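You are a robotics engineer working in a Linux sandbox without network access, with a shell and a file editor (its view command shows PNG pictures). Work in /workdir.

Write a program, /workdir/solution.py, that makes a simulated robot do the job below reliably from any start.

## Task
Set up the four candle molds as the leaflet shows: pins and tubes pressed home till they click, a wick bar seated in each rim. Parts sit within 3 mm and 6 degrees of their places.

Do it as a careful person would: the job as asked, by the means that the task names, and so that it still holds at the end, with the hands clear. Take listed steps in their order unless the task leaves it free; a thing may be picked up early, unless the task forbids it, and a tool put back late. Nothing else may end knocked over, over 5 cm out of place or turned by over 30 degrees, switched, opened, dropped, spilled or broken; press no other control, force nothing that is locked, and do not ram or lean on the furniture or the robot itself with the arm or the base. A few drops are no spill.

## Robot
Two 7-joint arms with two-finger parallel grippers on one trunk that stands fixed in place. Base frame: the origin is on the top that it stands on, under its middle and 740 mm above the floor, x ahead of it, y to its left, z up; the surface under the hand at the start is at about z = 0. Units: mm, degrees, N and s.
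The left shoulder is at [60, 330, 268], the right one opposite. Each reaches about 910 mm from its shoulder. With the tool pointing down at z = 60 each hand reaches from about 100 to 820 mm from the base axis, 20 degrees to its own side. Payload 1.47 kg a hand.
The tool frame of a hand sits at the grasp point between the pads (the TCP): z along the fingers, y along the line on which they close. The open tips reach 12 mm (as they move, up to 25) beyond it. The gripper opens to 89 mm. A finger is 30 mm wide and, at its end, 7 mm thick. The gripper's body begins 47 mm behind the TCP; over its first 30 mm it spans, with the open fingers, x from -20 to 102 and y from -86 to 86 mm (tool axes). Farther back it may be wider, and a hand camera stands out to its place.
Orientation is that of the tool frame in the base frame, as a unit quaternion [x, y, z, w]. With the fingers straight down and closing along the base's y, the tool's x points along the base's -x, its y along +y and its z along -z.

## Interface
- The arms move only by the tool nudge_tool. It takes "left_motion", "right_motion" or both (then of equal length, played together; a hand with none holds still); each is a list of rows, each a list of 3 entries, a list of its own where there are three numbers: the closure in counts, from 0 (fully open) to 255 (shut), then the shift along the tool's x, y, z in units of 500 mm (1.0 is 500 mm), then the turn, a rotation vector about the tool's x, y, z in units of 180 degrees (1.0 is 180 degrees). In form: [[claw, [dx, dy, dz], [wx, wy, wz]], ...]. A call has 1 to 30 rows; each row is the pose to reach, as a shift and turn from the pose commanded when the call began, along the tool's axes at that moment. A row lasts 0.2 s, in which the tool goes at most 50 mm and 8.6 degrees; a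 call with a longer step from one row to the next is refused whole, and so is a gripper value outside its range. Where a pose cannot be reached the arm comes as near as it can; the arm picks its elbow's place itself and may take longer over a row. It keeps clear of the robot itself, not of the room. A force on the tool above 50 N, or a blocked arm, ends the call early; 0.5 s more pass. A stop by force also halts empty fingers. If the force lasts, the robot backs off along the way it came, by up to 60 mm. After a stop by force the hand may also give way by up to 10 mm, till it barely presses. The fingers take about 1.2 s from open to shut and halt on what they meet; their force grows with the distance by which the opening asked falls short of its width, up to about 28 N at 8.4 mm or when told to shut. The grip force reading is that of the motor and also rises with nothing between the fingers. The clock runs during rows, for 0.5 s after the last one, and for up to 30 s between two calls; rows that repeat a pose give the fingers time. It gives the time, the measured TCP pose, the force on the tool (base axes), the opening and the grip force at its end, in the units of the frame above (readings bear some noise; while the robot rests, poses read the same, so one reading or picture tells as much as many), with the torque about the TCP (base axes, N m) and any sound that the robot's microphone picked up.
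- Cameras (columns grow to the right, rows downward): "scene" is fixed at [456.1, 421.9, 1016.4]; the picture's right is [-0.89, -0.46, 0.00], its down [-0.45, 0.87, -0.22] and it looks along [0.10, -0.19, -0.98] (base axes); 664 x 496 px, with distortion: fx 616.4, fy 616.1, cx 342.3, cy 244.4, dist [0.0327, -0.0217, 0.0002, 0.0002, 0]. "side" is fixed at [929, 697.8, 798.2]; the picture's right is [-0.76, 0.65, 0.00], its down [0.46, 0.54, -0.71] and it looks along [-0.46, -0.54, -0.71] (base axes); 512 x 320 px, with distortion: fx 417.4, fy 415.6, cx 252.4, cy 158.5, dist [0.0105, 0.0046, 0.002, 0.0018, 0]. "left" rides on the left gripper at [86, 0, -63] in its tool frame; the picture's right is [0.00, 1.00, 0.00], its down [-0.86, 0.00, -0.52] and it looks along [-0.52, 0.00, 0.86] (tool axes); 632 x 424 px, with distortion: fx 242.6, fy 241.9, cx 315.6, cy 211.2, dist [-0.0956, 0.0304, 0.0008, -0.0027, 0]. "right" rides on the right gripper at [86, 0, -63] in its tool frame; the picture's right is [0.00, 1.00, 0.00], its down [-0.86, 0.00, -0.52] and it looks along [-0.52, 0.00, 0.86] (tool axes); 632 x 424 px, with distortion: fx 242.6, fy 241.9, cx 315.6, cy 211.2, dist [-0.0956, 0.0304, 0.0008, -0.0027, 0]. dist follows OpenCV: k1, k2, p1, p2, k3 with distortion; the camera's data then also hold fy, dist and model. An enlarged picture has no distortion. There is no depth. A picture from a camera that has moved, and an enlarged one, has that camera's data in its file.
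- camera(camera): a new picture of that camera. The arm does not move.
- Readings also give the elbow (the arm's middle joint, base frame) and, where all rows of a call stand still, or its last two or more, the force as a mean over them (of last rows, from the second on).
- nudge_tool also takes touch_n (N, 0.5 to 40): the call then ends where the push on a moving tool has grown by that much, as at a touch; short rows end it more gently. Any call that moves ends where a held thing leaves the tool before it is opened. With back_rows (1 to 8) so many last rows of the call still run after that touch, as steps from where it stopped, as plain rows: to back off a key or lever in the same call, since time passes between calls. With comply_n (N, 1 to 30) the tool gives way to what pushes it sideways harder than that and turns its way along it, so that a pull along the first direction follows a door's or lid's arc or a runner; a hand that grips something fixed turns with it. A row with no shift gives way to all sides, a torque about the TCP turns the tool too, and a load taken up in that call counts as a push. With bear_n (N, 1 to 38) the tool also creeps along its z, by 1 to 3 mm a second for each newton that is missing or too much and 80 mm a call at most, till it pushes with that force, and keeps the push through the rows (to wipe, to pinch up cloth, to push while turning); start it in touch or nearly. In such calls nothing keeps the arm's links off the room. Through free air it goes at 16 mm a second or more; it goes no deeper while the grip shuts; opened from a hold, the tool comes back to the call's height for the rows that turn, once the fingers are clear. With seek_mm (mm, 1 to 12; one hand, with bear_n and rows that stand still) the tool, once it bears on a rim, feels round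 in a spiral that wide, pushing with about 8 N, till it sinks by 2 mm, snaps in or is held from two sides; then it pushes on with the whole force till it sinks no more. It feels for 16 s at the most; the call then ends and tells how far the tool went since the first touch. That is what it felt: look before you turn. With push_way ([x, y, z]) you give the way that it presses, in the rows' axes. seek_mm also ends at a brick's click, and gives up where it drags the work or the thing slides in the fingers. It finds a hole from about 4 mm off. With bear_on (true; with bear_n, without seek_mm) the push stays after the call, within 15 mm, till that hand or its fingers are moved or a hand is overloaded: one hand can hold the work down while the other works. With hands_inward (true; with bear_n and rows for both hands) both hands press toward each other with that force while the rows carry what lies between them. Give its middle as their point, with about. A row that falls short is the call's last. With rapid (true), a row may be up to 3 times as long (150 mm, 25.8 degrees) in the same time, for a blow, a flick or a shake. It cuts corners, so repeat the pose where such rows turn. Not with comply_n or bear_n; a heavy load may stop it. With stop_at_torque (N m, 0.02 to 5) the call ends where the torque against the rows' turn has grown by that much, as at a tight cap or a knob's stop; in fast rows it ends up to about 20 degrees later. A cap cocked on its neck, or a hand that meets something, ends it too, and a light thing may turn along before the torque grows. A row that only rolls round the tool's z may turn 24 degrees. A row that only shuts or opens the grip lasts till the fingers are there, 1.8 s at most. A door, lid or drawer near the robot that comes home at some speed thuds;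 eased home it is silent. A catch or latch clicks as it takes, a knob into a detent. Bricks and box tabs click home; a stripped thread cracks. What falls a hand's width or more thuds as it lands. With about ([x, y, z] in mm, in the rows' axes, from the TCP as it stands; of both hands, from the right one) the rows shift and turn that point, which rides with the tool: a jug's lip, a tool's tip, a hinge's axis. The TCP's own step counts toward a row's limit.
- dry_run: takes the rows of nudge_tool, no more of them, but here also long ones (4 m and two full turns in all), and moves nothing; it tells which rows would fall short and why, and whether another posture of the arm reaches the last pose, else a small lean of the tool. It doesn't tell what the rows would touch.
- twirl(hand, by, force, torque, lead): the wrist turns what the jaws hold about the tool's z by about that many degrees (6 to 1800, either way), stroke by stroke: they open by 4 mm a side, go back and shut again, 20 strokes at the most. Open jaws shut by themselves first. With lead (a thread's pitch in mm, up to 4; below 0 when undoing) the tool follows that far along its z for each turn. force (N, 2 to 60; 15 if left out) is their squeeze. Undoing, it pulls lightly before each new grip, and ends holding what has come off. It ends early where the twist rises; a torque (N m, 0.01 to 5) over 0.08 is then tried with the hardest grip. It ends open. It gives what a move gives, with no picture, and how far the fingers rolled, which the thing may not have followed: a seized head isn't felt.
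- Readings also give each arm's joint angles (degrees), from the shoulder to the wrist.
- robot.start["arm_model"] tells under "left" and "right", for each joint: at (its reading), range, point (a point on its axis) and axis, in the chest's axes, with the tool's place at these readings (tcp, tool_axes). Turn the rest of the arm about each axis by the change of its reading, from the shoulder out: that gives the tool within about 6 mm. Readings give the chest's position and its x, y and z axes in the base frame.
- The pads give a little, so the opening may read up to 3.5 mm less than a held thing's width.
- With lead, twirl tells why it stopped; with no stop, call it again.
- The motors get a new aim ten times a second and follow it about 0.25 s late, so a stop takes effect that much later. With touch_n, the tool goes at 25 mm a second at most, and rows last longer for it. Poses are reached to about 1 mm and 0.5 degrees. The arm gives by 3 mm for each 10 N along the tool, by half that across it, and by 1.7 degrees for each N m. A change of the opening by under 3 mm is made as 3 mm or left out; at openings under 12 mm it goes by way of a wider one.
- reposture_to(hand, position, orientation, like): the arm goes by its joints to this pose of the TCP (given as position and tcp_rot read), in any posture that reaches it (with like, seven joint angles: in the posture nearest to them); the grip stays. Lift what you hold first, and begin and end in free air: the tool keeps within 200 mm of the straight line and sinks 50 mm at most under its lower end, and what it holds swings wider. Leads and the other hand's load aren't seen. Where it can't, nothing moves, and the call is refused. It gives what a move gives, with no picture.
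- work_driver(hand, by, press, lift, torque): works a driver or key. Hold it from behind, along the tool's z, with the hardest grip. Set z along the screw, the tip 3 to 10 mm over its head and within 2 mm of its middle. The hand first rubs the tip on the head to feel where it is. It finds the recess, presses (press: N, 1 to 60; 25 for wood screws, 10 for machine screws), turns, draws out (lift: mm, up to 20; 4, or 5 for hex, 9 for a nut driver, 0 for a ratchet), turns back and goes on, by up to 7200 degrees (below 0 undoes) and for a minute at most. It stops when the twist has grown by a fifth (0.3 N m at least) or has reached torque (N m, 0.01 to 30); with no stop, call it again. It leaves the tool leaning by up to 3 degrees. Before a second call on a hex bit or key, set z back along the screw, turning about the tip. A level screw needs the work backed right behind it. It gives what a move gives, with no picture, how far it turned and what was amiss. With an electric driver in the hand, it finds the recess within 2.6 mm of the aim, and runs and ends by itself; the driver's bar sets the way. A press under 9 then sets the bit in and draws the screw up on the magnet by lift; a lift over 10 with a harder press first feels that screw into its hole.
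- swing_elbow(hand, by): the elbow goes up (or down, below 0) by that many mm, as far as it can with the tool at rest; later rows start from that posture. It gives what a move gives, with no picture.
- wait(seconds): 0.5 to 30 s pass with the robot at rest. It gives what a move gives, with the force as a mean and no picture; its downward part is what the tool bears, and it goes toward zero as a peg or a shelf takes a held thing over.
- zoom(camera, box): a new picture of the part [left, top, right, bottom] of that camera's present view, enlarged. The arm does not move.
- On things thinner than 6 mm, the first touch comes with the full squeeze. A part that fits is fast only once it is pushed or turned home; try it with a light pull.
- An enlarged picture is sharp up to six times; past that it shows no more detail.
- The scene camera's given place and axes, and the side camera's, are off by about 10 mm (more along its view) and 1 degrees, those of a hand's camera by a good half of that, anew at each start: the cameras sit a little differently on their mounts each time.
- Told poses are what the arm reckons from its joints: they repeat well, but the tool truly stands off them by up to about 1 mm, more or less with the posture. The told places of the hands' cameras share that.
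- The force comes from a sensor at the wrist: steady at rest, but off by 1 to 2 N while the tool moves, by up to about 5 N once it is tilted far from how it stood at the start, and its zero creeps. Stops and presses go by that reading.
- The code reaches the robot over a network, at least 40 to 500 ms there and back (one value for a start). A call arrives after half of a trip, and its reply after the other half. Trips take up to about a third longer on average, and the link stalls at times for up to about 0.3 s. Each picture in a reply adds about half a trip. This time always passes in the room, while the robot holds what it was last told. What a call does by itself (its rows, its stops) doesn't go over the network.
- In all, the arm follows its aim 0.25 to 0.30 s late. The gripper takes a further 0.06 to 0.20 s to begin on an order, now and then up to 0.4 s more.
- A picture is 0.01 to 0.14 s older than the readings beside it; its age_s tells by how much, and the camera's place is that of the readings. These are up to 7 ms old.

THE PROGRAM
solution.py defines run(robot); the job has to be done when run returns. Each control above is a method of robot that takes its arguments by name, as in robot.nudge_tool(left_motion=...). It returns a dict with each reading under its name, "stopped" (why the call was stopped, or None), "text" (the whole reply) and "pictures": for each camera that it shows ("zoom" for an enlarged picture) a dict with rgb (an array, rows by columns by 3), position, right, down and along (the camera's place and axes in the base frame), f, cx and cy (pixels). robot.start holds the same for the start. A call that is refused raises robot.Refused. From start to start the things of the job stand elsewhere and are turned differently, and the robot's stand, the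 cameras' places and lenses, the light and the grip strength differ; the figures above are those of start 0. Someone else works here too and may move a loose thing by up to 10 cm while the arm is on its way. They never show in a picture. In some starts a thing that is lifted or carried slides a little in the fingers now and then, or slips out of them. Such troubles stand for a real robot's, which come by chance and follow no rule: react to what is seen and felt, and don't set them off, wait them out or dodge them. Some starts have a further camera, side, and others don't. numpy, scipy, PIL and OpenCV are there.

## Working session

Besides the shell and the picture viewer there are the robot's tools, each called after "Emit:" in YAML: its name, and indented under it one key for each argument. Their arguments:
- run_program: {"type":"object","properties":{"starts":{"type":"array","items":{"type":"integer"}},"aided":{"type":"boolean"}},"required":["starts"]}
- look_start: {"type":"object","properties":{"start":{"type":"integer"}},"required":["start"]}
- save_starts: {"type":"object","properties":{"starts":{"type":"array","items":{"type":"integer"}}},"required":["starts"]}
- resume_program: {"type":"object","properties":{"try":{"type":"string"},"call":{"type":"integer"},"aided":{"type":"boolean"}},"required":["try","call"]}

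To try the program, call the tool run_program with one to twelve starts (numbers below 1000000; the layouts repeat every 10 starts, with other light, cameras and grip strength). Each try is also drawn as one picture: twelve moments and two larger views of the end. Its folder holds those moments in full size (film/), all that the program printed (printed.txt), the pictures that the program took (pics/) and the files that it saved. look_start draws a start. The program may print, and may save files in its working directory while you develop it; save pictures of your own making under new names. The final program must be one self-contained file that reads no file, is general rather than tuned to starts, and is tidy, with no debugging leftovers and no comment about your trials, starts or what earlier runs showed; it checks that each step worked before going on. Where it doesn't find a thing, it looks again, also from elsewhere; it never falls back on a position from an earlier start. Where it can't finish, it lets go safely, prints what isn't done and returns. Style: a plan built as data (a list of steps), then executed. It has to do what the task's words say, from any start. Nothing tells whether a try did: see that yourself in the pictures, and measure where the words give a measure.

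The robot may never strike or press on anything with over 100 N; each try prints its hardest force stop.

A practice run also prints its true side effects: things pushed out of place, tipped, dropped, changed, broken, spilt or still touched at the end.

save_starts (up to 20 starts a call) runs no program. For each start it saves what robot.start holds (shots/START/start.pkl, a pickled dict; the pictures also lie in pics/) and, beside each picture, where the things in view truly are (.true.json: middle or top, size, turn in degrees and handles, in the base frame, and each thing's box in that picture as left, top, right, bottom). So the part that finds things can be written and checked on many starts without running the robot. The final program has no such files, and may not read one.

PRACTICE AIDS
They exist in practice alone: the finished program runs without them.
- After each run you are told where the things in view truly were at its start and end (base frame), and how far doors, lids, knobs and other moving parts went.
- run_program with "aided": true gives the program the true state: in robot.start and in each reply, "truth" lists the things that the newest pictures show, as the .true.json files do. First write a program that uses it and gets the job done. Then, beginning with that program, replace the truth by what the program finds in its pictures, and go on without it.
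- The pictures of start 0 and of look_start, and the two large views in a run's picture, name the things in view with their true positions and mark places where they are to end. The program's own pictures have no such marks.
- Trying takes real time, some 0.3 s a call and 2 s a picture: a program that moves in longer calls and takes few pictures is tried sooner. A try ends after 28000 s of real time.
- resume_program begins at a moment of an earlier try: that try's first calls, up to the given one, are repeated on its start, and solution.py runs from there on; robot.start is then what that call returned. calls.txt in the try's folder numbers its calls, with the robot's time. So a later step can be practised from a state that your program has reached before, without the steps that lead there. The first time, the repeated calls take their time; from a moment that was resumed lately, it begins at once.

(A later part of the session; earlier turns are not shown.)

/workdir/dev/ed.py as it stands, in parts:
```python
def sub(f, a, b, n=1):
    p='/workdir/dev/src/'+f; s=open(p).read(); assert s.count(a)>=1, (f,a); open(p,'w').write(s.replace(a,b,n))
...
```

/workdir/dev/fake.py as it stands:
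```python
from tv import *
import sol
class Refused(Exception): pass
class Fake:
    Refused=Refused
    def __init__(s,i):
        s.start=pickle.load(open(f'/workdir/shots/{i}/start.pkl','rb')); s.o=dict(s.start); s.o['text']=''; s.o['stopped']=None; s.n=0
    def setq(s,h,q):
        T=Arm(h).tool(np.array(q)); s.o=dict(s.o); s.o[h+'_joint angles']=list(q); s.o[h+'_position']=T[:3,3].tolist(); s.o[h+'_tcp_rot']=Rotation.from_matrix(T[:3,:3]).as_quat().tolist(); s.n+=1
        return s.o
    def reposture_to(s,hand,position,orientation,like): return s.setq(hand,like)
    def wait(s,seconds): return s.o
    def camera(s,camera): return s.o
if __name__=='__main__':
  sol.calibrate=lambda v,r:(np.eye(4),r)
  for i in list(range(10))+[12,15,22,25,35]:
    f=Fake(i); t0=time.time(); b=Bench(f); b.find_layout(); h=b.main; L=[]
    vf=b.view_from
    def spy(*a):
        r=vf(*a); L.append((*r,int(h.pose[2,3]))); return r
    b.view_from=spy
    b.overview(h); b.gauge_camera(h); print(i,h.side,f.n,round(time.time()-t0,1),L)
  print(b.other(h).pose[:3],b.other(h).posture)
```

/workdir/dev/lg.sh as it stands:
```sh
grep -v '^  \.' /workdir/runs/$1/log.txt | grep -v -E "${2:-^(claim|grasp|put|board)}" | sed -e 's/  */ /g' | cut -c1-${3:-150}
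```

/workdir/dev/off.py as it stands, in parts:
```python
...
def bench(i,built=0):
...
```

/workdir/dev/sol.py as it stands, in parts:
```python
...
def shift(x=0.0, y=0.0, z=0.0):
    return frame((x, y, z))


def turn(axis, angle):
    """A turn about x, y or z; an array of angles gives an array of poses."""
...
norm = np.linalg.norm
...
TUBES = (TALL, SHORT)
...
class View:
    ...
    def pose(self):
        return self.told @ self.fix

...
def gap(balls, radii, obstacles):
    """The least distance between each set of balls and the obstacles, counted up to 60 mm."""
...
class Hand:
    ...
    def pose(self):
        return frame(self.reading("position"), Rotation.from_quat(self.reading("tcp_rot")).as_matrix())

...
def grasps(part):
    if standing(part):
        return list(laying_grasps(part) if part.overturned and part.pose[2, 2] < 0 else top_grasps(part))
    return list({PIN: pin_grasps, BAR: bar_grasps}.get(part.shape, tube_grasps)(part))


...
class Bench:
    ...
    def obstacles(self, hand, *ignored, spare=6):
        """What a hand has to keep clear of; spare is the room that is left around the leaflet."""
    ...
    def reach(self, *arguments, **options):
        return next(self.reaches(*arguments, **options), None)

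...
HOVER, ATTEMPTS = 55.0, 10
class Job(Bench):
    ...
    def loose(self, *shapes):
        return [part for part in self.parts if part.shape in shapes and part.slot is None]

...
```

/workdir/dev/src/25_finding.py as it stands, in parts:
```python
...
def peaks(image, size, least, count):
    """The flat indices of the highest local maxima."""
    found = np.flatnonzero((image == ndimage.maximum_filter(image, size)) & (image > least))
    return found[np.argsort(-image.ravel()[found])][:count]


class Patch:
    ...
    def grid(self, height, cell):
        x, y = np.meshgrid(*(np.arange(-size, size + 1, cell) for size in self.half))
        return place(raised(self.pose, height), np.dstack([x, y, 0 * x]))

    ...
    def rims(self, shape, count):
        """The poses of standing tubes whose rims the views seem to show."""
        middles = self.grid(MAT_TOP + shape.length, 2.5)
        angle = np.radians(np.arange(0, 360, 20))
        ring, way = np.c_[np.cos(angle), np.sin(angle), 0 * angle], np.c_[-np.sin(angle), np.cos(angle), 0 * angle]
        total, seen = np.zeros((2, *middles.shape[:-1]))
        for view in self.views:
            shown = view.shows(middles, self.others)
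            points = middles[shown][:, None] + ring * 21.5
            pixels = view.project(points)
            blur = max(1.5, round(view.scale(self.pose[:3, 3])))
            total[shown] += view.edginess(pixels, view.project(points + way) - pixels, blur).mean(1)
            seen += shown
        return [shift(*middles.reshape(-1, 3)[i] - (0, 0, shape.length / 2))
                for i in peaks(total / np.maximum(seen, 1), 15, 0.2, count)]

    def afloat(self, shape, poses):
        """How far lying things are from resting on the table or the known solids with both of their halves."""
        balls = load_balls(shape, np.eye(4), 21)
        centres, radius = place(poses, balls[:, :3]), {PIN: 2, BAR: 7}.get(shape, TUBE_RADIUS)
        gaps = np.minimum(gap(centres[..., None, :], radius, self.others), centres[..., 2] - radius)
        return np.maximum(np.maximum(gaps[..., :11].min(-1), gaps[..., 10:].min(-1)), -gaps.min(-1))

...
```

```bash
cd /workdir/dev; python3 - <<'E'
from ed import *
sub('25_finding.py','''        return [shift(*middles.reshape(-1, 3)[i] - (0, 0, shape.length / 2))
                for i in peaks(total / np.maximum(seen, 1), 15, 0.2, count)]''','''        free = gap(self.grid(30, 2.5)[..., None, :], 17, self.others) > 0
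        return [shift(*middles.reshape(-1, 3)[i] - (0, 0, shape.length / 2))
                for i in peaks(free * total / np.maximum(seen, 1), 15, 0.2, count)]''')
sub('25_finding.py','''        """How far lying things are from resting on the table or the known solids with both of their halves."""''','''        """How far lying things are from resting on the table or on low solids with both of their halves."""''')
sub('25_finding.py','''        gaps = np.minimum(gap(centres[..., None, :], radius, self.others), centres[..., 2] - radius)''','''        supports = [solid for solid in self.others if solid.top < 160]
        gaps = np.minimum(gap(centres[..., None, :], radius, supports), centres[..., 2] - radius)''')
E
sh build.sh; sh lg.sh 031_start59 '^(board|recheck| *bear|touch|in hand|mold|lowered|tip|gripped|down|check|fill)' 170 | grep -E "short|SETBACK|STEP" | head -40
```

```text
=== STEP survey [] 0 call 0
claim short tube [ 721.5 -190.8 33.4] y113.6 t90.4 T[722.0, -190.0, 31.0] y24.0 t90 0.71
=== STEP search [] 0 call 57
claim short tube [ 931.6 -397.9 28.6] y151.7 t79.0 T[931.0, -398.0, 29.0] y61.0 t103 0.55
=== STEP clear [] 0 call 66
=== STEP fill ['wick pin', (3, 2, 1, 0)] 0 call 66
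=== STEP fill ['wick pin', (3, 2, 1, 0)] 0 call 92
=== STEP fill ['wick pin', (3, 2, 1, 0)] 0 call 114
=== STEP fill ['wick pin', (3, 2, 1, 0)] 0 call 135
=== STEP fill ['tall tube', (1, 2)] 0 call 156
locate short tube [457.4 -40.5 38.5] y-76.7 t0.1 T[722.0, -190.0, 32.0] y24.0 t90 0.27 moved [-21.9 -38.2 7.6]
!!! SETBACK the tall tube is not where it was
=== STEP fill ['tall tube', (1, 2)] 1 call 262
=== STEP fill ['tall tube', (1, 2)] 0 call 348
!!! SETBACK the part slipped out of the fingers
=== STEP fill ['tall tube', (1, 2)] 1 call 379
=== STEP fill ['short tube', (0, 3)] 0 call 516
grasp short tube [ 721.5 -190.8 33.4] y-66.4 t89.6 T[722.0, -190.0, 32.0] y24.0 t90 cost 0.0 tilt 52 open 70 (43, 49) False [ 35. 54. -11. 70. -47. 70. 117.]
locate short tube [ 722.9 -188.9 32.7] y-65.6 t90.4 T[722.0, -190.0, 32.0] y24.0 t90 0.7 moved [ 1.4 1.9 -0.7]
grasp short tube [ 722.9 -188.9 32.7] y-65.6 t90.4 T[722.0, -190.0, 32.0] y24.0 t90 cost 0.0 tilt 52 open 70 (43, 49) False [ 33. 54. -9. 70. -48. 69. 117.]
locate short tube [490.8 -12.9 39.1] y43.5 t0.2 T[490.0, -12.0, 38.0] y71.0 t180 0.73 moved [ 0.8 -0.9 0.5]
grasp short tube [490.8 -12.9 39.1] y43.5 t0.2 T[490.0, -12.0, 38.0] y71.0 t180 cost 0 tilt 0 open 68 (43, 49) True [ 30. 18. 7. 109. -3. 53. 143.]
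locate short tube [489.7 -12.1 39.7] y-52.1 t0.2 T[490.0, -12.0, 38.0] y71.0 t180 0.79 moved [-1.1 0.8 0.6]
grasp short tube [489.7 -12.1 39.7] y-52.1 t0.2 T[490.0, -12.0, 38.0] y71.0 t180 cost 0 tilt 0 open 68 (43, 49) True [ 29. 18. 8. 110. -3. 52. 143.]
locate short tube [596.5 -97.5 39.8] y113.9 t179.7 T[596.0, -97.0, 38.0] y97.0 t180 0.82 moved [0.1 0.1 0.1]
grasp short tube [596.5 -97.5 39.8] y113.9 t179.7 T[596.0, -97.0, 38.0] y97.0 t180 cost 0.0 tilt 38 open 70 (43, 49) False [ 11. 70. 10. 30. 13. 111. 38.]
locate short tube [596.8 -97.9 39. ] y77.0 t0.2 T[596.0, -97.0, 38.0] y97.0 t180 0.72 moved [ 0.3 -0.4 -0.8]
grasp short tube [596.8 -97.9 39. ] y-103.0 t179.8 T[596.0, -97.0, 38.0] y97.0 t180 cost 0.0 tilt 38 open 70 (43, 49) False [ 11. 72. 10. 28. 13. 112. 39.]
locate short tube [489.6 -13.2 31.8] y-60.1 t89.4 T[489.0, -14.0, 31.0] y30.0 t90 0.79 moved [-0.6 -0.8 0.2]
grasp short tube [489.6 -13.2 31.8] y-60.1 t89.4 T[489.0, -14.0, 31.0] y30.0 t90 cost 1.5 tilt 27 open 70 (43, 49) False [ 9. 24. 19. 112. 26. 50. 69.]
locate short tube [490.1 -14.6 33.1] y120.1 t90.5 T[489.0, -14.0, 31.0] y30.0 t90 0.78 moved [ 0.6 -1.4 1.3]
grasp short tube [490.1 -14.6 33.1] y-59.9 t89.5 T[489.0, -14.0, 31.0] y30.0 t90 cost 1.8 tilt 28 open 70 (43, 49) False [ 10. 24. 19. 112. 27. 50. 69.]
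locate short tube [458. -22.8 39.7] y119.3 t0.2 T[458.0, -24.0, 38.0] y7.0 t0 0.9 moved [-0.1 0.2 1.4]
grasp short tube [458. -22.8 39.7] y119.3 t0.2 T[458.0, -24.0, 38.0] y7.0 t0 cost 0 tilt 0 open 68 (43, 49) True [ 17. 13. 22. 117. -7. 50. -77.]
locate short tube [458.7 -23.1 40.1] y136.2 t0.1 T[458.0, -24.0, 38.0] y7.0 t0 0.76 moved [ 0.7 -0.3 0.4]
grasp short tube [458.7 -23.1 40.1] y136.2 t0.1 T[458.0, -24.0, 38.0] y7.0 t0 cost 0 tilt 0 open 68 (43, 49) True [ 16. 13. 22. 117. -7. 50. -77.]
FILLED short tube [ 650.2 -293.7 54. ] y119.8 t0.0 T[655.0, -303.0, 191.0] y7.0 t0
=== STEP fill ['short tube', (0, 3)] 0 call 692
grasp short tube [ 931.6 -397.9 28.6] y151.7 t79.0 T[931.0, -398.0, 29.0] y61.0 t103 cost 1.3 tilt 41 open 70 (43, 49) False [ 12. 73. -30. 44. 8. 31. 34.]
locate short tube [ 931. -398.6 29.1] y152.6 t78.0 T[931.0, -398.0, 29.0] y61.0 t103 0.63 moved [-0.6 -0.7 0.5]
```

```bash
cd /workdir/dev; sed -n '/=== STEP fill \[.short tube., (0, 3)\] 0 call 692/,$p' ../runs/031_start59/log.txt | sed -e 's/  */ /g' | cut -c1-175 | head -42;  sh lg.sh 031_start59 '^(board|recheck)' 170 | grep -E "^claim short" | tail -3
```

```text
=== STEP fill ['short tube', (0, 3)] 0 call 692
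grasp short tube [ 931.6 -397.9 28.6] y151.7 t79.0 T[931.0, -398.0, 29.0] y61.0 t103 cost 1.3 tilt 41 open 70 (43, 49) False [ 12. 73. -30. 44. 8. 31. 34.]
 . 693 repos r [649.9, -293.2, 186.3] F [0.4, -0.3, 0.1] w 32.8 dq 0 [ -2 25 7 90 -3 65 -114]
 . 694 repos r [730.2, -340.2, 153.2] F [0.0, -0.3, 0.1] w 32.8 dq 1 [ 1 37 -3 79 0 56 -77]
 . 695 repos r [797.8, -382.9, 126.8] F [-0.1, -0.4, -0.2] w 32.8 dq 0 [ 5 49 -12 67 3 48 -40]
 . 696 repos r [855.3, -402.3, 110.0] F [-0.3, -0.3, 0.2] w 32.8 dq 1 [ 8 61 -21 56 5 39 -3]
 . 697 repos r [901.8, -381.7, 98.5] F [0.1, -0.3, -0.2] w 32.8 dq 2 [ 12 73 -30 44 8 31 34]
 . 698 nudge r [901.8, -381.6, 98.6] F [-0.1, -0.3, -0.1] w 70.0
 . 700 zoom {'camera': 'right', 'box': [207, 162, 421, 305]} shot 76
locate short tube [ 931. -398.6 29.1] y152.6 t78.0 T[931.0, -398.0, 29.0] y61.0 t103 0.63 moved [-0.6 -0.7 0.5]
grasp short tube [ 931. -398.6 29.1] y152.6 t78.0 T[931.0, -398.0, 29.0] y61.0 t103 cost 1.3 tilt 40 open 70 (43, 49) False [ 11. 73. -30. 44. 11. 32. 31.]
 . 701 nudge r [901.0, -383.3, 99.4] F [-0.1, -0.3, -0.1] w 70.0
 . 702 nudge r 4 [900.6, -382.3, 51.9] F [-0.2, -0.4, 0.0] w 70.0
 . 703 nudge r 3 [900.8, -383.5, 45.4] F [-0.2, -0.4, 0.0] w 70.0
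 . 704 nudge r [901.2, -383.6, 45.3] F [-0.2, -0.4, -0.1] w 0.0
 . 705 nudge r [901.2, -383.5, 45.2] F [-0.2, -0.4, 0.0] w 69.5
 . 706 nudge r [900.6, -383.6, 100.1] F [-0.1, -0.3, 0.0] w 69.5
!!! SETBACK the fingers did not get round the short tube
=== STEP fill ['short tube', (0, 3)] 1 call 706
 . 707 nudge r [900.8, -382.6, 180.1] F [-0.2, -0.5, -0.3] w 69.5
 . 708 repos r [862.6, -381.7, 190.8] F [-0.3, -0.6, 0.3] w 69.5 dq 1 [ 6 57 -18 49 11 48 9]
 . 709 nudge r [862.9, -381.7, 190.8] F [0.0, -0.5, 0.1] w 88.8
 . 711 camera {'camera': 'right'} shot 77
 . 712 repos r [840.2, -435.0, 188.4] F [0.4, -0.3, 0.4] w 88.8 dq 1 [ -7 50 -7 60 27 45 -32]
 . 713 repos r [817.0, -465.6, 213.2] F [-0.4, -0.2, -0.2] w 88.8 dq 1 [-20 44 6 70 41 42 -72]
 . 715 camera {'camera': 'right'} shot 78
claim short tube [ 944.5 -472.5 25. ] y-15.6 t89.1 T[945.0, -473.0, 24.0] y74.0 t90 0.58
 . 716 repos r [529.5, -632.2, 347.6] F [-0.1, -0.6, 0.1] w 88.5 dq 3 [-43 4 3 98 20 66 -36]
 . 717 repos r [183.1, -596.1, 368.6] F [0.0, -0.3, 0.1] w 88.8 dq 0 [-65 -35 0 125 0 90 0]
!!! SETBACK the short tube is out of reach
=== STEP fill ['short tube', (0, 3)] 2 call 717
!!! SETBACK the short tube is out of reach
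=== STEP fill ['short tube', (0, 3)] 3 call 717
!!! SETBACK the short tube is out of reach
=== STEP fill ['short tube', (0, 3)] 4 call 717
!!! SETBACK the short tube is out of reach
=== STEP fill ['short tube', (0, 3)] 5 call 717
!!! SETBACK the short tube is out of reach
=== STEP fill ['short tube', (0, 3)] 6 call 717
!!! SETBACK the short tube is out of reach
=== STEP fill ['short tube', (0, 3)] 7 call 717
!!! SETBACK the short tube is out of reach
claim short tube [ 721.5 -190.8 33.4] y113.6 t90.4 T[722.0, -190.0, 31.0] y24.0 t90 0.71
claim short tube [ 931.6 -397.9 28.6] y151.7 t79.0 T[931.0, -398.0, 29.0] y61.0 t103 0.55
claim short tube [ 944.5 -472.5 25. ] y-15.6 t89.1 T[945.0, -473.0, 24.0] y74.0 t90 0.58
```

```bash
cd /workdir/dev; cat > t52.py <<'E'
from off import *
np.set_printoptions(precision=0,suppress=True,linewidth=170)
j=bench(9,2); h=j.main; p=min(j.loose(*TUBES),key=lambda p:-norm(p.middle-h.arm.shoulder))
p.pose=shift(944.5,-472.5,24)@turn('z',-15.6)@turn('y',90)
for spare in (6,0,-3,-10,-20,-30,-45,-60):
    c=j.reach(h,grasps(p),j.obstacles(h,spare=spare),HOVER); print(spare,c and (round(c[0].cost,1),c[1],c[0].pose[:3,3]))
    if c: break
E
python3 t52.py; cat t36.py
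```

```text
6 None
0 None
-3 None
-10 (np.float64(1.3), array([ 12.,  81., -45.,  47.,  68.,  15., -22.]), array([ 910., -463.,   32.]))
from off import *
j=bench(9); h=j.main; O=SURROUNDINGS
for shape in (SHORT,TALL):
  for z in (23,):
    print(shape.name,z)
    for skew in (0,15,30,45,60,75,90,-30,-60):
        row=[]
        for d in range(840,961,15):
            p=Thing(shape,shift(60+d,-330,z)@turn('z',skew)@turn('y',90)); c=j.reach(h,grasps(p),O+p.solids,HOVER,1)
            row.append(f'{c[0].cost:4.1f}' if c else '   -')
            if not c: break
        print(f'{skew:4d}',*row,flush=True)
```

```bash
cd /workdir/dev; sed -n '/^def fit/,$p' src/20_vision.py; sed -n '1,/^def calibrate/p' src/25_finding.py; sed -n '/^def level_axes/,/^def refit/p' src/25_finding.py; head -5 src/20_vision.py; python3 -m pyflakes sol.py 2>&1 | grep -v -E "'(log|show|_STATE)'"; awk 'length>120{print FILENAME": "FNR}' src/*.py; grep -n "log(" src/*.py | cut -c1-60
```

```text
def fit(shape, pose, views, spread, others=(), axes=np.eye(3), tries=4):
    """The pose near the given one at which the shape's edges agree best with the views, and how well."""
    spread = np.maximum(spread, 1e-3)
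    drawn = outlines(shape, pose, views, others)
    if not drawn:
        return pose, 0.0
    pixels = spread[:3].max() * max(outline.view.scale(pose[:3, 3]) for outline in drawn)
    blur = 1.5 if pixels < 10 else 3 if pixels < 30 else 5
    changes = RANDOM.normal(size=(500, 6)) * spread
    for step in (0.35, 0.15, None):
        merit = agreement(drawn, displaced(pose, changes, axes), blur)
        changes = changes[np.argsort(-merit)]
        if step:
            changes = np.repeat(changes[:25], 10, 0) + RANDOM.normal(size=(250, 6)) * spread * step
    starts = [np.zeros(6)]
    for change in changes[:60]:
        if len(starts) < tries and all(norm((change - start) / spread) > 0.6 for start in starts[1:]):
            starts.append(change)
    results = []
    for change in starts:
        for reaches in ((2 * blur, blur + 1), (2.5, 1.5)):
            drawn = outlines(shape, displaced(pose, change, axes), views, others)
            if drawn:
                change = polished(drawn, pose, change, spread, axes, reaches)
        found = displaced(pose, change, axes)
        results.append((found, float(agreement(drawn, found)) - 0.002 * norm(change / spread) ** 2))
    return max(results, key=lambda result: result[1])


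# ---------------------------------------------------------------- finding things

def face_fit(views, colour, face, poses, spread):
    """The pose, starting from the given ones, at which a flat face has a colour and its surround lacks it."""
    thin = face.half.argmin()
    grid = np.insert(np.array(list(itertools.product(np.linspace(-1, 1, 9), repeat=2))), thin, 0, axis=1)
    border = grid[np.abs(grid).max(1) == 1]
    inside = place(face.pose, np.vstack([grid * (face.half - 12), border * (face.half - 12)]))
    outside = place(face.pose, np.vstack([border * (face.half + 12), border * (face.half + 40)]))
    points = np.vstack([inside, outside])
    weights = np.r_[np.full(len(inside), 1 / len(inside)), np.full(len(outside), -0.6 / len(outside))]
    for narrowing in (1, 0.5, 0.25, 0.1):
        poses = np.concatenate([displaced(pose, RANDOM.normal(size=(40, 6)) * spread * narrowing) for pose in poses])
        placed, merit = place(poses, points), 0
        for view in views:
            pixels = view.project(placed)
            seen = view.sample(view.open, pixels)
            merit = merit + ((view.sample(view.colour(colour), pixels) - 0.5) * seen) @ weights
        poses = poses[np.argsort(-merit)[:8]]
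    return poses[0], merit.max()


def find_layout(views):
    """The rough poses of the board, the rack and the leaflet, or None where the views do not show them."""
    guesses = Patch(views, shift(500), (600, 800)).oblongs("green", MAT_TOP, 12, 760, 300, 1)
    if not guesses:
        return None
    board, merit = face_fit(views, "green", BOARD.solids[0], [raised(guesses[0], -MAT_TOP)] * 8, [40, 40, 0, 0, 0, 8])
    plate = box((0, 0, PLATE_TOP), (320, 90, 0))
    rack, _ = face_fit(views, "grey", plate, [board @ shift(y=side) for side in (50, -50) * 4], [20, 20, 0, 0, 0, 4])
    if (inverse(board) @ rack)[1, 3] > 0:
        board, rack = board @ turn("z", 180), rack @ turn("z", 180)
    guesses = [board @ shift(along, -310) for along in range(-250, 251, 25)]
    leaflet, _ = face_fit(views, "grey", LEAFLET.solids[0], guesses, [30, 30, 0, 0, 0, 13])
    return (board, rack, leaflet) if merit > 0.5 else None


def calibrate(views, shape, rack):
def level_axes(thing):
    """Axes along a lying thing, across it and up; the base's own for a rod that stands."""
    along = thing.pose[:3, 0 if thing.shape is BAR else 2]
    if abs(along[2]) > 0.8:
        return np.eye(3)
    across = np.cross([0, 0, 1], along) / np.hypot(*along[:2])
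    return np.c_[along, across, np.cross(along, across)]


def standing(thing):
    return thing.shape is not BAR and abs(thing.pose[2, 2]) > 0.8


def refit(thing, views, along, across, sink, tilt, others=(), tries=4):


# ---------------------------------------------------------------- vision

class View:
python3.13: No module named pyflakes
src/50_bench.py: 185
src/60_job.py: 39
src/60_job.py: 276
src/60_job.py: 305
src/60_job.py: 351
src/20_vision.py:71:        level = np.log(self.rgb + 25)
src/25_finding.py:106:    middle, left, right = (np.log(25 +
src/25_finding.py:110:    log('tip merit', merit.max().round
src/40_hand.py:163:            log('tip', round(x, 1), round
src/40_hand.py:168:        log('in hand', (difference(expect
src/50_bench.py:185:        log(show(board), show(rack), sho
src/50_bench.py:212:                    log('claim', show(th
src/50_bench.py:223:                    log('recheck', show(
src/50_bench.py:246:            log('locate', show(thing), r
src/60_job.py:26:                    if spare < 6: log('tigh
src/60_job.py:39:            log('grasp', show(part), 'cost'
src/60_job.py:107:        log('put', choice[0][3][:3, 3], 'c
src/60_job.py:115:        log('down at', round(hand.pose[2, 
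src/60_job.py:133:            log('cornered', [show(part) fo
src/60_job.py:193:        log('fill', shape.name, slot, choi
src/60_job.py:204:            log('gripped press', self.link
src/60_job.py:215:        log('FILLED', show(part))
src/60_job.py:218:            log('REGAUGED', show(self.rack
src/60_job.py:226:            log('SLID', round(hand.pose[2,
src/60_job.py:250:        log('mold', (found - foot)[:3, 3],
src/60_job.py:276:            log('lowered', x, y, round(hei
src/60_job.py:301:        log('touch', round(hand.pose[2, 3]
src/60_job.py:305:                log('  bear', force, diffe
src/60_job.py:315:            log('check', show(bar), error,
src/60_job.py:351:                log('=== STEP', action.__n
src/60_job.py:356:                log('!!! SETBACK', setback
```

```bash
cd /workdir; ls dev dev/src; cat dev/build.sh; wc -l dev/src/*.py; cat dev/src/10_geometry.py dev/src/20_vision.py
```

```text
dev:
a.png
arm_ovl.py
ba0.py
base.py
build.sh
debug.py
e1.py
e2.py
e3.py
e4.py
e5.py
ed.py
exp.sh
exp3.py
exp4.py
fake.py
feat0.pkl
feat1.pkl
fitted.pkl
geo.py
kin.py
kin0.py
lf.py
lg.sh
mont.py
o1.txt
o2.txt
off.py
ov.py
ov0.png
ov12.png
ov18.png
ov6.png
ovl.py
reach.py
sol.py
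src
src_v1
src_v2
src_v3
src_v4
src_v5
src_v6
st.py
t1.py
t10.out
t10.py
t11.py
t12.py
t13.py
t14.py
t15.py
t16.py
t17.py
t18.py
t19.py
t2.py
t20.py
t21.py
t22.py
t23.py
t24.py
t25.py
t26.py
t27.py
t28.py
t29.py
t3.py
t30.py
t31.py
t32.py
t33.py
t34.py
t35.py
t36.py
t37.py
t38.py
t39.py
t4.py
t40.py
t41.py
t42.py
t43.py
t44.py
t45.py
t46.py
t47.py
t48.py
t49.py
t5.py
t50.py
t51.py
t52.py
t6.py
t7.py
t8.py
t9.py
tips.pkl
tv.py
vis0.py

dev/src:
10_geometry.py
20_vision.py
25_finding.py
30_arm.py
40_hand.py
45_grasps.py
50_bench.py
60_job.py
90_run.py
cd /workdir; cat dev/src/*.py > dev/sol.py; cat dev/sol.py dev/debug.py > solution.py
  234 dev/src/10_geometry.py
  209 dev/src/20_vision.py
  262 dev/src/25_finding.py
  208 dev/src/30_arm.py
  170 dev/src/40_hand.py
  126 dev/src/45_grasps.py
  250 dev/src/50_bench.py
  371 dev/src/60_job.py
   25 dev/src/90_run.py
 1855 total
"""Sets up the four candle molds: pins, tall tubes, short tubes, then wick bars.

Poses are 4 x 4 matrices in the base frame; lengths are mm and angles degrees.
"""
import itertools
from collections import namedtuple
from contextlib import suppress
from copy import copy
from functools import cached_property

import cv2
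import numpy as np
from scipy import ndimage
from scipy.optimize import least_squares
from scipy.spatial.transform import Rotation

RANDOM = np.random.default_rng(1)


class Setback(Exception):
    """An attempt did not work out; the step may look again and retry."""


# ---------------------------------------------------------------- geometry

def frame(position=(0, 0, 0), axes=np.eye(3)):
    pose = np.eye(4)
    pose[:3, :3], pose[:3, 3] = axes, position
    return pose


def shift(x=0.0, y=0.0, z=0.0):
    return frame((x, y, z))


def turn(axis, angle):
    """A turn about x, y or z; an array of angles gives an array of poses."""
    i, j = {"x": (1, 2), "y": (2, 0), "z": (0, 1)}[axis]
    angle = np.radians(angle)
    pose = np.tile(np.eye(4), np.shape(angle) + (1, 1))
    pose[..., i, i] = pose[..., j, j] = np.cos(angle)
    pose[..., j, i] = np.sin(angle)
    pose[..., i, j] = -np.sin(angle)
    return pose


def place(pose, points):
    """The points, given in the pose's frame, in the frame around it."""
    return points @ pose[..., :3, :3].swapaxes(-1, -2) + pose[..., None, :3, 3]


def displaced(pose, change, axes=np.eye(3)):
    """The pose shifted by change[:3] and turned by change[3:], both along the given axes."""
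    change = np.asarray(change, float)
    result = np.tile(pose, change.shape[:-1] + (1, 1))
    spin = Rotation.from_rotvec(change[..., 3:] @ axes.T, degrees=True).as_matrix()
    result[..., :3, :3] = spin @ pose[:3, :3]
    result[..., :3, 3] += change[..., :3] @ axes.T
    return result


def difference(start, end):
    """The shift and the rotation vector, in base axes, that lead from start to end."""
    spin = Rotation.from_matrix(end[:3, :3] @ start[:3, :3].T).as_rotvec(degrees=True)
    return np.r_[end[:3, 3] - start[:3, 3], spin]


def alike(first, second):
    """Whether two poses lie within about 20 mm and 12 degrees of each other."""
    return norm(first[:3, 3] - second[:3, 3]) < 20 and norm(first[:3, :3] - second[:3, :3]) < 0.3


def raised(pose, height):
    return shift(z=height) @ pose


def heading(vector):
    return np.degrees(np.arctan2(vector[1], vector[0]))


def lean(vector):
    """The angle between a unit vector and straight up."""
    return np.degrees(np.arccos(np.clip(vector[2], -1, 1)))


norm = np.linalg.norm
inverse = np.linalg.inv
UPRIGHT, DOWNWARD = np.eye(4), turn("y", 180)
CORNERS = np.array(list(itertools.product((1, -1), repeat=3)))


class Solid:
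    """A box, or a cylinder along its z, with a round bore along its z if one is given."""

    def __init__(self, pose, half, cylinder=False, bore=0.0):
        self.pose, self.half = pose, np.array(half, float)
        self.cylinder, self.bore = cylinder, bore

    def at(self, pose):
        return Solid(pose @ self.pose, self.half, self.cylinder, self.bore)

    def grown(self, growth):
        return Solid(self.pose, self.half + growth, self.cylinder)

    def local(self, points):
        return (points - self.pose[:3, 3]) @ self.pose[:3, :3]

    @cached_property
    def top(self):
        x, y, z = np.abs(self.pose[2, :3]) * self.half
        return self.pose[2, 3] + z + (np.hypot(x, y) if self.cylinder else x + y)

    @property
    def bottom(self):
        return 2 * self.pose[2, 3] - self.top

    def distance(self, points):
        """The signed distance of the points from the surface."""
        x, y, z = np.moveaxis(np.abs(self.local(points)), -1, 0)
        if self.cylinder:
            x = np.hypot(x, y) - self.half[0]
            y = np.minimum(x, 0)
        else:
            x, y = x - self.half[0], y - self.half[1]
        z = z - self.half[2]
        outside = np.sqrt(np.maximum(x, 0) ** 2 + np.maximum(y, 0) ** 2 + np.maximum(z, 0) ** 2)
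        return outside + np.minimum(np.maximum(np.maximum(x, y), z), 0)

    def hides(self, points, eye, growth=0.0):
        """Which of the points the solid hides from the eye."""
        start, half = self.local(points), np.maximum(self.half + growth, 0.01)
        way = self.local(eye) - start + 1e-9
        near, far = (-half * np.sign(way) - start) / way, (half * np.sign(way) - start) / way
        near, far = np.maximum(near.max(-1), 0), np.minimum(far.min(-1), 1)
        if self.cylinder:
            square = (way[..., :2] ** 2).sum(-1)
            closest = np.clip(-(start[..., :2] * way[..., :2]).sum(-1) / square, near, far)
            return (near < far) & (norm(start[..., :2] + closest[..., None] * way[..., :2], axis=-1) < half[0])
        return near < far

    def edges(self, eye, spacing):
        """Points on the edges and on the outline seen from the eye, with their directions."""
        points, ways = [], []

        def line(middle, axis):
            count = max(2, round(2 * self.half[axis] / spacing))
            along = ((np.arange(count) + 0.5) / count * 2 - 1) * self.half[axis]
            ways.append(np.tile(np.eye(3)[axis], (count, 1)))
            points.append(middle + along[:, None] * ways[-1])

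        def circle(radius, z):
            angle = np.linspace(0, 2 * np.pi, max(10, round(2 * np.pi * radius / spacing)), endpoint=False)
            points.append(np.c_[radius * np.cos(angle), radius * np.sin(angle), z + 0 * angle])
            ways.append(np.c_[-np.sin(angle), np.cos(angle), 0 * angle])

        eye, radius = self.local(eye), self.half[0]
        if self.bore:
            circle(self.bore, np.copysign(self.half[2], eye[2]))
        if self.cylinder:
            circle(radius, self.half[2])
            circle(radius, -self.half[2])
            if np.hypot(*eye[:2]) > radius:
                for side in (1, -1):
                    angle = np.arctan2(eye[1], eye[0]) + side * np.arccos(radius / np.hypot(*eye[:2]))
                    line(radius * np.array([np.cos(angle), np.sin(angle), 0]), 2)
        else:
            for axis, a, b in itertools.product(range(3), (1, -1), (1, -1)):
                line(self.half * np.roll([0, a, b], axis), axis)
        return place(self.pose, np.vstack(points)), np.vstack(ways) @ self.pose[:3, :3].T


def box(middle, size, bore=0.0):
    return Solid(frame(middle), np.divide(size, 2), bore=bore)


def cylinder(radius, low, high, x=0.0, y=0.0, bore=0.0):
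    return Solid(shift(x, y, (low + high) / 2), (radius, radius, (high - low) / 2), True, bore)


# ---------------------------------------------------------------- the kit

class Shape:
    """What a thing looks like: its solids, and how densely its edges are sampled."""

    def __init__(self, name, spacing, *solids):
        self.name, self.spacing, self.solids = name, spacing, solids
        self.length = 2 * solids[0].half[2]


class Thing:
    """A shape at a pose. slot is the mold that a part is in; a lost part has to be looked for.

    refused are the molds that did not take it. Once a tube has been overturned, its z is the end that belongs up.
    """

    def __init__(self, shape, pose, lost=False):
        self.shape, self.pose, self.slot, self.lost = shape, pose, None, lost
        self.refused, self.overturned = set(), 0

    def follow(self, found):
        """Moves to where the thing was found. What is known of a tube's ends holds unless it has tumbled."""
        along = found.pose[:3, 2] @ self.pose[:3, 2]
        if found.shape is not self.shape or abs(along) < 0.7 or norm(found.middle - self.middle) > 110:
            self.refused, self.overturned = set(), 0
        self.shape, self.pose = found.shape, found.pose @ (DOWNWARD if along < 0 and found.shape in TUBES else UPRIGHT)

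    @property
    def middle(self):
        return self.pose[:3, 3]

    @property
    def solids(self):
        return [solid.at(self.pose) for solid in self.shape.solids]

    @property
    def corners(self):
        return np.vstack([place(solid.pose, CORNERS * solid.half) for solid in self.solids])


MAT_TOP, PLATE_TOP, BASE_TOP, PIN_TOP = 8.0, 24.0, 36.0, 139.0
SLOTS = (-117.0, -39.0, 39.0, 117.0)
PIN_HOLES = [(u, -84.0) for u in (-215.0, -255.0, -295.0, -335.0)]
TUBE_RADIUS, BAR_WIDTH = 23.0, 18.0

PIN = Shape("wick pin", 4, cylinder(2, -57.5, 57.5))
TALL = Shape("tall tube", 4, cylinder(TUBE_RADIUS, -45, 45, bore=20))
SHORT = Shape("short tube", 4, cylinder(TUBE_RADIUS, -30, 30, bore=20))
BAR = Shape("wick bar", 2.5, box((0, 0, 2), (56, BAR_WIDTH, 10), bore=3), box((0, 0, -5), (36, BAR_WIDTH, 4)))
BASE = Shape("base", 3, cylinder(19, PLATE_TOP, BASE_TOP, bore=4.5))
RACK = Shape("rack", 7, *(cylinder(19, PLATE_TOP + 0.3, BASE_TOP, x=u) for u in SLOTS),
             box((0, 0, 16), (320, 90, 16)))
BOARD = Shape("board", 12, box((0, 0, 4), (760, 300, MAT_TOP)), box((-275, -84, 21), (160, 30, 26)))
LEAFLET = Shape("leaflet", 12, Solid(shift(0, 28.5, 132.5) @ turn("x", 27), (210, 1.5, 149)))
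TUBES = (TALL, SHORT)


# ---------------------------------------------------------------- vision

class View:
    """A picture with its camera. fix corrects the told pose; blockers are the robot's solids in the way."""

    def __init__(self, picture, fix=np.eye(4), blockers=()):
        self.rgb = cv2.GaussianBlur(picture["rgb"].astype("f4"), (0, 0), 0.7)
        axes = Rotation.from_matrix(np.c_[picture["right"], picture["down"], picture["along"]])
        self.told, self.fix = frame(picture["position"], axes.as_matrix()), fix
        self.focal = np.array([picture["f"], picture.get("fy", picture["f"])])
        self.centre = np.array([picture["cx"], picture["cy"]])
        self.lens = np.array(picture.get("dist", np.zeros(5)), float)
        self.size = np.array(self.rgb.shape[1::-1])
        self.fields, self.blockers = {}, blockers

    @cached_property
    def open(self):
        """The mask of the pixels that the robot does not cover."""
        mask = np.pad(np.ones(self.size[::-1] - 6, "u1"), 3)
        for solid in self.blockers:
            corners = place(solid.pose, np.array(list(itertools.product((1, 0, -1), repeat=3))) * solid.half)
            ahead = corners[place(inverse(self.pose), corners)[:, 2] > 15]
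            if len(ahead) > 2:
                cv2.fillConvexPoly(mask, cv2.convexHull(self.project(ahead).round().astype("i4")), 0)
        return mask

    @property
    def pose(self):
        return self.told @ self.fix

    @property
    def eye(self):
        return self.pose[:3, 3]

    def project(self, points):
        pose = self.pose
        x, y, z = np.moveaxis((points - pose[:3, 3]) @ pose[:3, :3], -1, 0)
        x, y = x / np.maximum(z, 1), y / np.maximum(z, 1)
        k1, k2, p1, p2, k3 = self.lens
        square = np.minimum(x * x + y * y, 5)
        gain = 1 + square * (k1 + square * (k2 + square * k3))
        bent = (x * gain + 2 * p1 * x * y + p2 * (square + 2 * x * x),
                y * gain + 2 * p2 * x * y + p1 * (square + 2 * y * y))
        return np.stack(bent, -1) * self.focal + self.centre

    def rays(self, pixels):
        lens = np.array([[self.focal[0], 0, self.centre[0]], [0, self.focal[1], self.centre[1]], [0, 0, 1]])
        flat = cv2.undistortPoints(np.array(pixels, float).reshape(-1, 1, 2), lens, self.lens)[:, 0]
        rays = np.c_[flat, np.ones(len(flat))] @ self.pose[:3, :3].T
        return rays / norm(rays, axis=1, keepdims=True)

    def scale(self, point):
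        """Pixels to the millimetre at a point."""
        return self.focal[0] / norm(point - self.eye)

    def shows(self, points, others=()):
        shown, eye = self.sample(self.open, self.project(points)) > 0, self.eye
        for solid in others:
            shown[shown] = ~solid.hides(points[shown], eye, -0.2)
        return shown

    def sample(self, image, pixels):
        column, row = np.moveaxis(np.clip(pixels + 0.5, 0, self.size - 1).astype(int), -1, 0)
        return image[row, column]

    @cached_property
    def slopes(self):
        """The gradient of each colour's logarithm, which shadows leave unchanged."""
        level = np.log(self.rgb + 25)
        return [cv2.Sobel(level, cv2.CV_32F, *order, scale=1 / 8) for order in ((1, 0), (0, 1))]

    def field(self, blur):
        """The direction of edges as a vector at twice their angle, of length 1 on a clear edge."""
        if blur not in self.fields:
            x, y = self.slopes
            xx, xy, yy = (x * x).mean(2), (x * y).mean(2), (y * y).mean(2)
            field = np.dstack([yy - xx, -2 * xy]) / (xx + yy + 0.025 ** 2)[..., None]
            self.fields[blur] = cv2.GaussianBlur(field, (0, 0), blur)
        return self.fields[blur]

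    def edginess(self, pixels, along, blur):
        """From -1 to 1, how well the picture has edges that run along the given directions at the pixels."""
        field, x, y = self.sample(self.field(blur), pixels), along[..., 0], along[..., 1]
        return (field[..., 0] * (x * x - y * y) + field[..., 1] * 2 * x * y) / (x * x + y * y + 1e-9)

    def colour(self, name):
        """For each pixel, from 0 to 1, how well it has that colour."""
        if name not in self.fields:
            red, green, blue = np.moveaxis(self.rgb / (self.rgb.sum(2, keepdims=True) + 20), -1, 0)
            lit = self.rgb.sum(2) / 60 - 1
            cues = {"green": [(green - red) / 0.05 - 0.4, (green - blue) / 0.02 + 0.5],
                    "red": [(red - green - 2 * np.abs(green - blue)) / 0.1 - 1],
                    "yellow": [(green - blue - 0.7 * (red - green)) / 0.05 - 2.2, (red - green) / 0.02 + 2],
                    "wood": [(red - blue) / 0.25],
                    "grey": [2 - (red - blue) / 0.05, 2 - (green - red) / 0.03, lit]}[name]
            self.fields[name] = np.clip(np.min(cues, 0), 0, 1)
        return self.fields[name]


class Outline:
    """The edges of a shape that one view should show, in the shape's own frame."""

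    def __init__(self, shape, pose, view, others):
        eye = place(inverse(pose), view.eye[None])[0]
        points, ways = [], []
        for solid in shape.solids:
            edge, way = solid.edges(eye, shape.spacing)
            hidden = np.any([other.hides(edge, eye, -0.25 if other is solid else 0.2)
                             for other in shape.solids], 0)
            points.append(edge[~hidden])
            ways.append(way[~hidden])
        points, ways = np.vstack(points), np.vstack(ways)
        shown = view.shows(place(pose, points), others)
        self.view, self.points, self.ways = view, points[shown], ways[shown]
        self.share = shown.mean()
        self.weights = norm(np.diff(view.project(place(pose, np.stack([self.points, self.points + self.ways]))),
                                    axis=0)[0], axis=-1)

    def drawn(self, pose):
        """The pixels of the edge points, and the edges' directions there."""
        pixels = self.view.project(place(pose, self.points))
        along = self.view.project(place(pose, self.points + self.ways)) - pixels
        return pixels, along / (norm(along, axis=-1, keepdims=True) + 1e-9)

    def contrast(self, pose, colour):
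        """How much more of a colour lies just inside the outline than just outside it."""
        hull = cv2.convexHull(self.drawn(pose)[0].astype("f4"))[:, 0]
        sides = np.roll(hull, -1, 0) - hull
        lengths = norm(sides, axis=1) + 1e-6
        outward = np.c_[sides[:, 1], -sides[:, 0]] / lengths[:, None] * 4 * self.view.scale(pose[:3, 3])
        border = hull + np.linspace(0.1, 0.9, 5)[:, None, None] * sides
        inside, outside = (self.view.sample(self.view.colour(colour), border + way) for way in (-outward, outward))
        return np.average((inside - outside).mean(0), weights=lengths)

    def match(self, pose, reach):
        """Looks for each edge within so many pixels; returns the misfit as a function of the pose."""
        pixels, along = self.drawn(pose)
        normal = np.c_[-along[:, 1], along[:, 0]]
        offsets = np.linspace(-reach - 1, reach + 1, 31)
        spots = (pixels[:, None] + offsets[:, None] * normal[:, None]).astype("f4")
        slope = sum(cv2.remap(image, spots, None, cv2.INTER_CUBIC) * normal[:, axis, None, None]
                    for axis, image in enumerate(self.view.slopes))
        strength = norm(slope, axis=2)
        before, peak, after = strength[:, :-2], strength[:, 1:-1], strength[:, 2:]
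        merit = (peak >= before) * (peak > after) * peak / (peak + 0.05) / (1 + (offsets[1:-1] / reach) ** 2)
        best = np.arange(len(pixels)), merit.argmax(1)
        between = (after - before)[best] / np.maximum(2 * (2 * peak - before - after)[best], 1e-6)
        found = offsets[1:-1][best[1]] + np.clip(between, -0.5, 0.5) * (offsets[1] - offsets[0])
        target = (pixels * normal).sum(1) + found
        weight = (merit[best] > 0) * peak[best] / (peak[best] + 0.03)
        return lambda at: weight * ((self.view.project(place(at, self.points)) * normal).sum(-1) - target)


def outlines(shape, pose, views, others=()):
    drawn = [Outline(shape, pose, view, others) for view in views]
    return [outline for outline in drawn if outline.share > 0.25 and len(outline.points) > 8]


def agreement(drawn, pose, blur=0.6):
    if not drawn:
        return 0.0
    edges = [outline.view.edginess(*outline.drawn(pose), blur) for outline in drawn]
    return np.average(np.concatenate(edges, -1), -1, np.concatenate([outline.weights for outline in drawn]))


def polished(drawn, pose, change, spread, axes, reaches):
    """Robust least squares on the edges, with the spread as a prior on the change of pose."""
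    probes = np.vstack([np.zeros(6), np.eye(6) * 0.05])
    for reach in reaches:
        misfits = [outline.match(displaced(pose, change, axes), reach) for outline in drawn]
        for _ in range(3):
            poses = displaced(pose, change + probes, axes)
            errors = np.concatenate([misfit(poses) for misfit in misfits], -1)
            slope = (errors[1:] - errors[0]).T / 0.05
            weight = 0.3 / (1 + (errors[0] / max(0.5, reach / 4)) ** 2)
            normal = slope.T @ (slope * weight[:, None]) + np.diag(spread ** -2.0)
            change = change - np.linalg.solve(normal, slope.T @ (weight * errors[0]) + change / spread ** 2)
    return change


def fit(shape, pose, views, spread, others=(), axes=np.eye(3), tries=4):
    """The pose near the given one at which the shape's edges agree best with the views, and how well."""
    spread = np.maximum(spread, 1e-3)
    drawn = outlines(shape, pose, views, others)
    if not drawn:
        return pose, 0.0
    pixels = spread[:3].max() * max(outline.view.scale(pose[:3, 3]) for outline in drawn)
    blur = 1.5 if pixels < 10 else 3 if pixels < 30 else 5
    changes = RANDOM.normal(size=(500, 6)) * spread
    for step in (0.35, 0.15, None):
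        merit = agreement(drawn, displaced(pose, changes, axes), blur)
        changes = changes[np.argsort(-merit)]
        if step:
            changes = np.repeat(changes[:25], 10, 0) + RANDOM.normal(size=(250, 6)) * spread * step
    starts = [np.zeros(6)]
    for change in changes[:60]:
        if len(starts) < tries and all(norm((change - start) / spread) > 0.6 for start in starts[1:]):
            starts.append(change)
    results = []
    for change in starts:
        for reaches in ((2 * blur, blur + 1), (2.5, 1.5)):
            drawn = outlines(shape, displaced(pose, change, axes), views, others)
            if drawn:
                change = polished(drawn, pose, change, spread, axes, reaches)
        found = displaced(pose, change, axes)
        results.append((found, float(agreement(drawn, found)) - 0.002 * norm(change / spread) ** 2))
    return max(results, key=lambda result: result[1])
```

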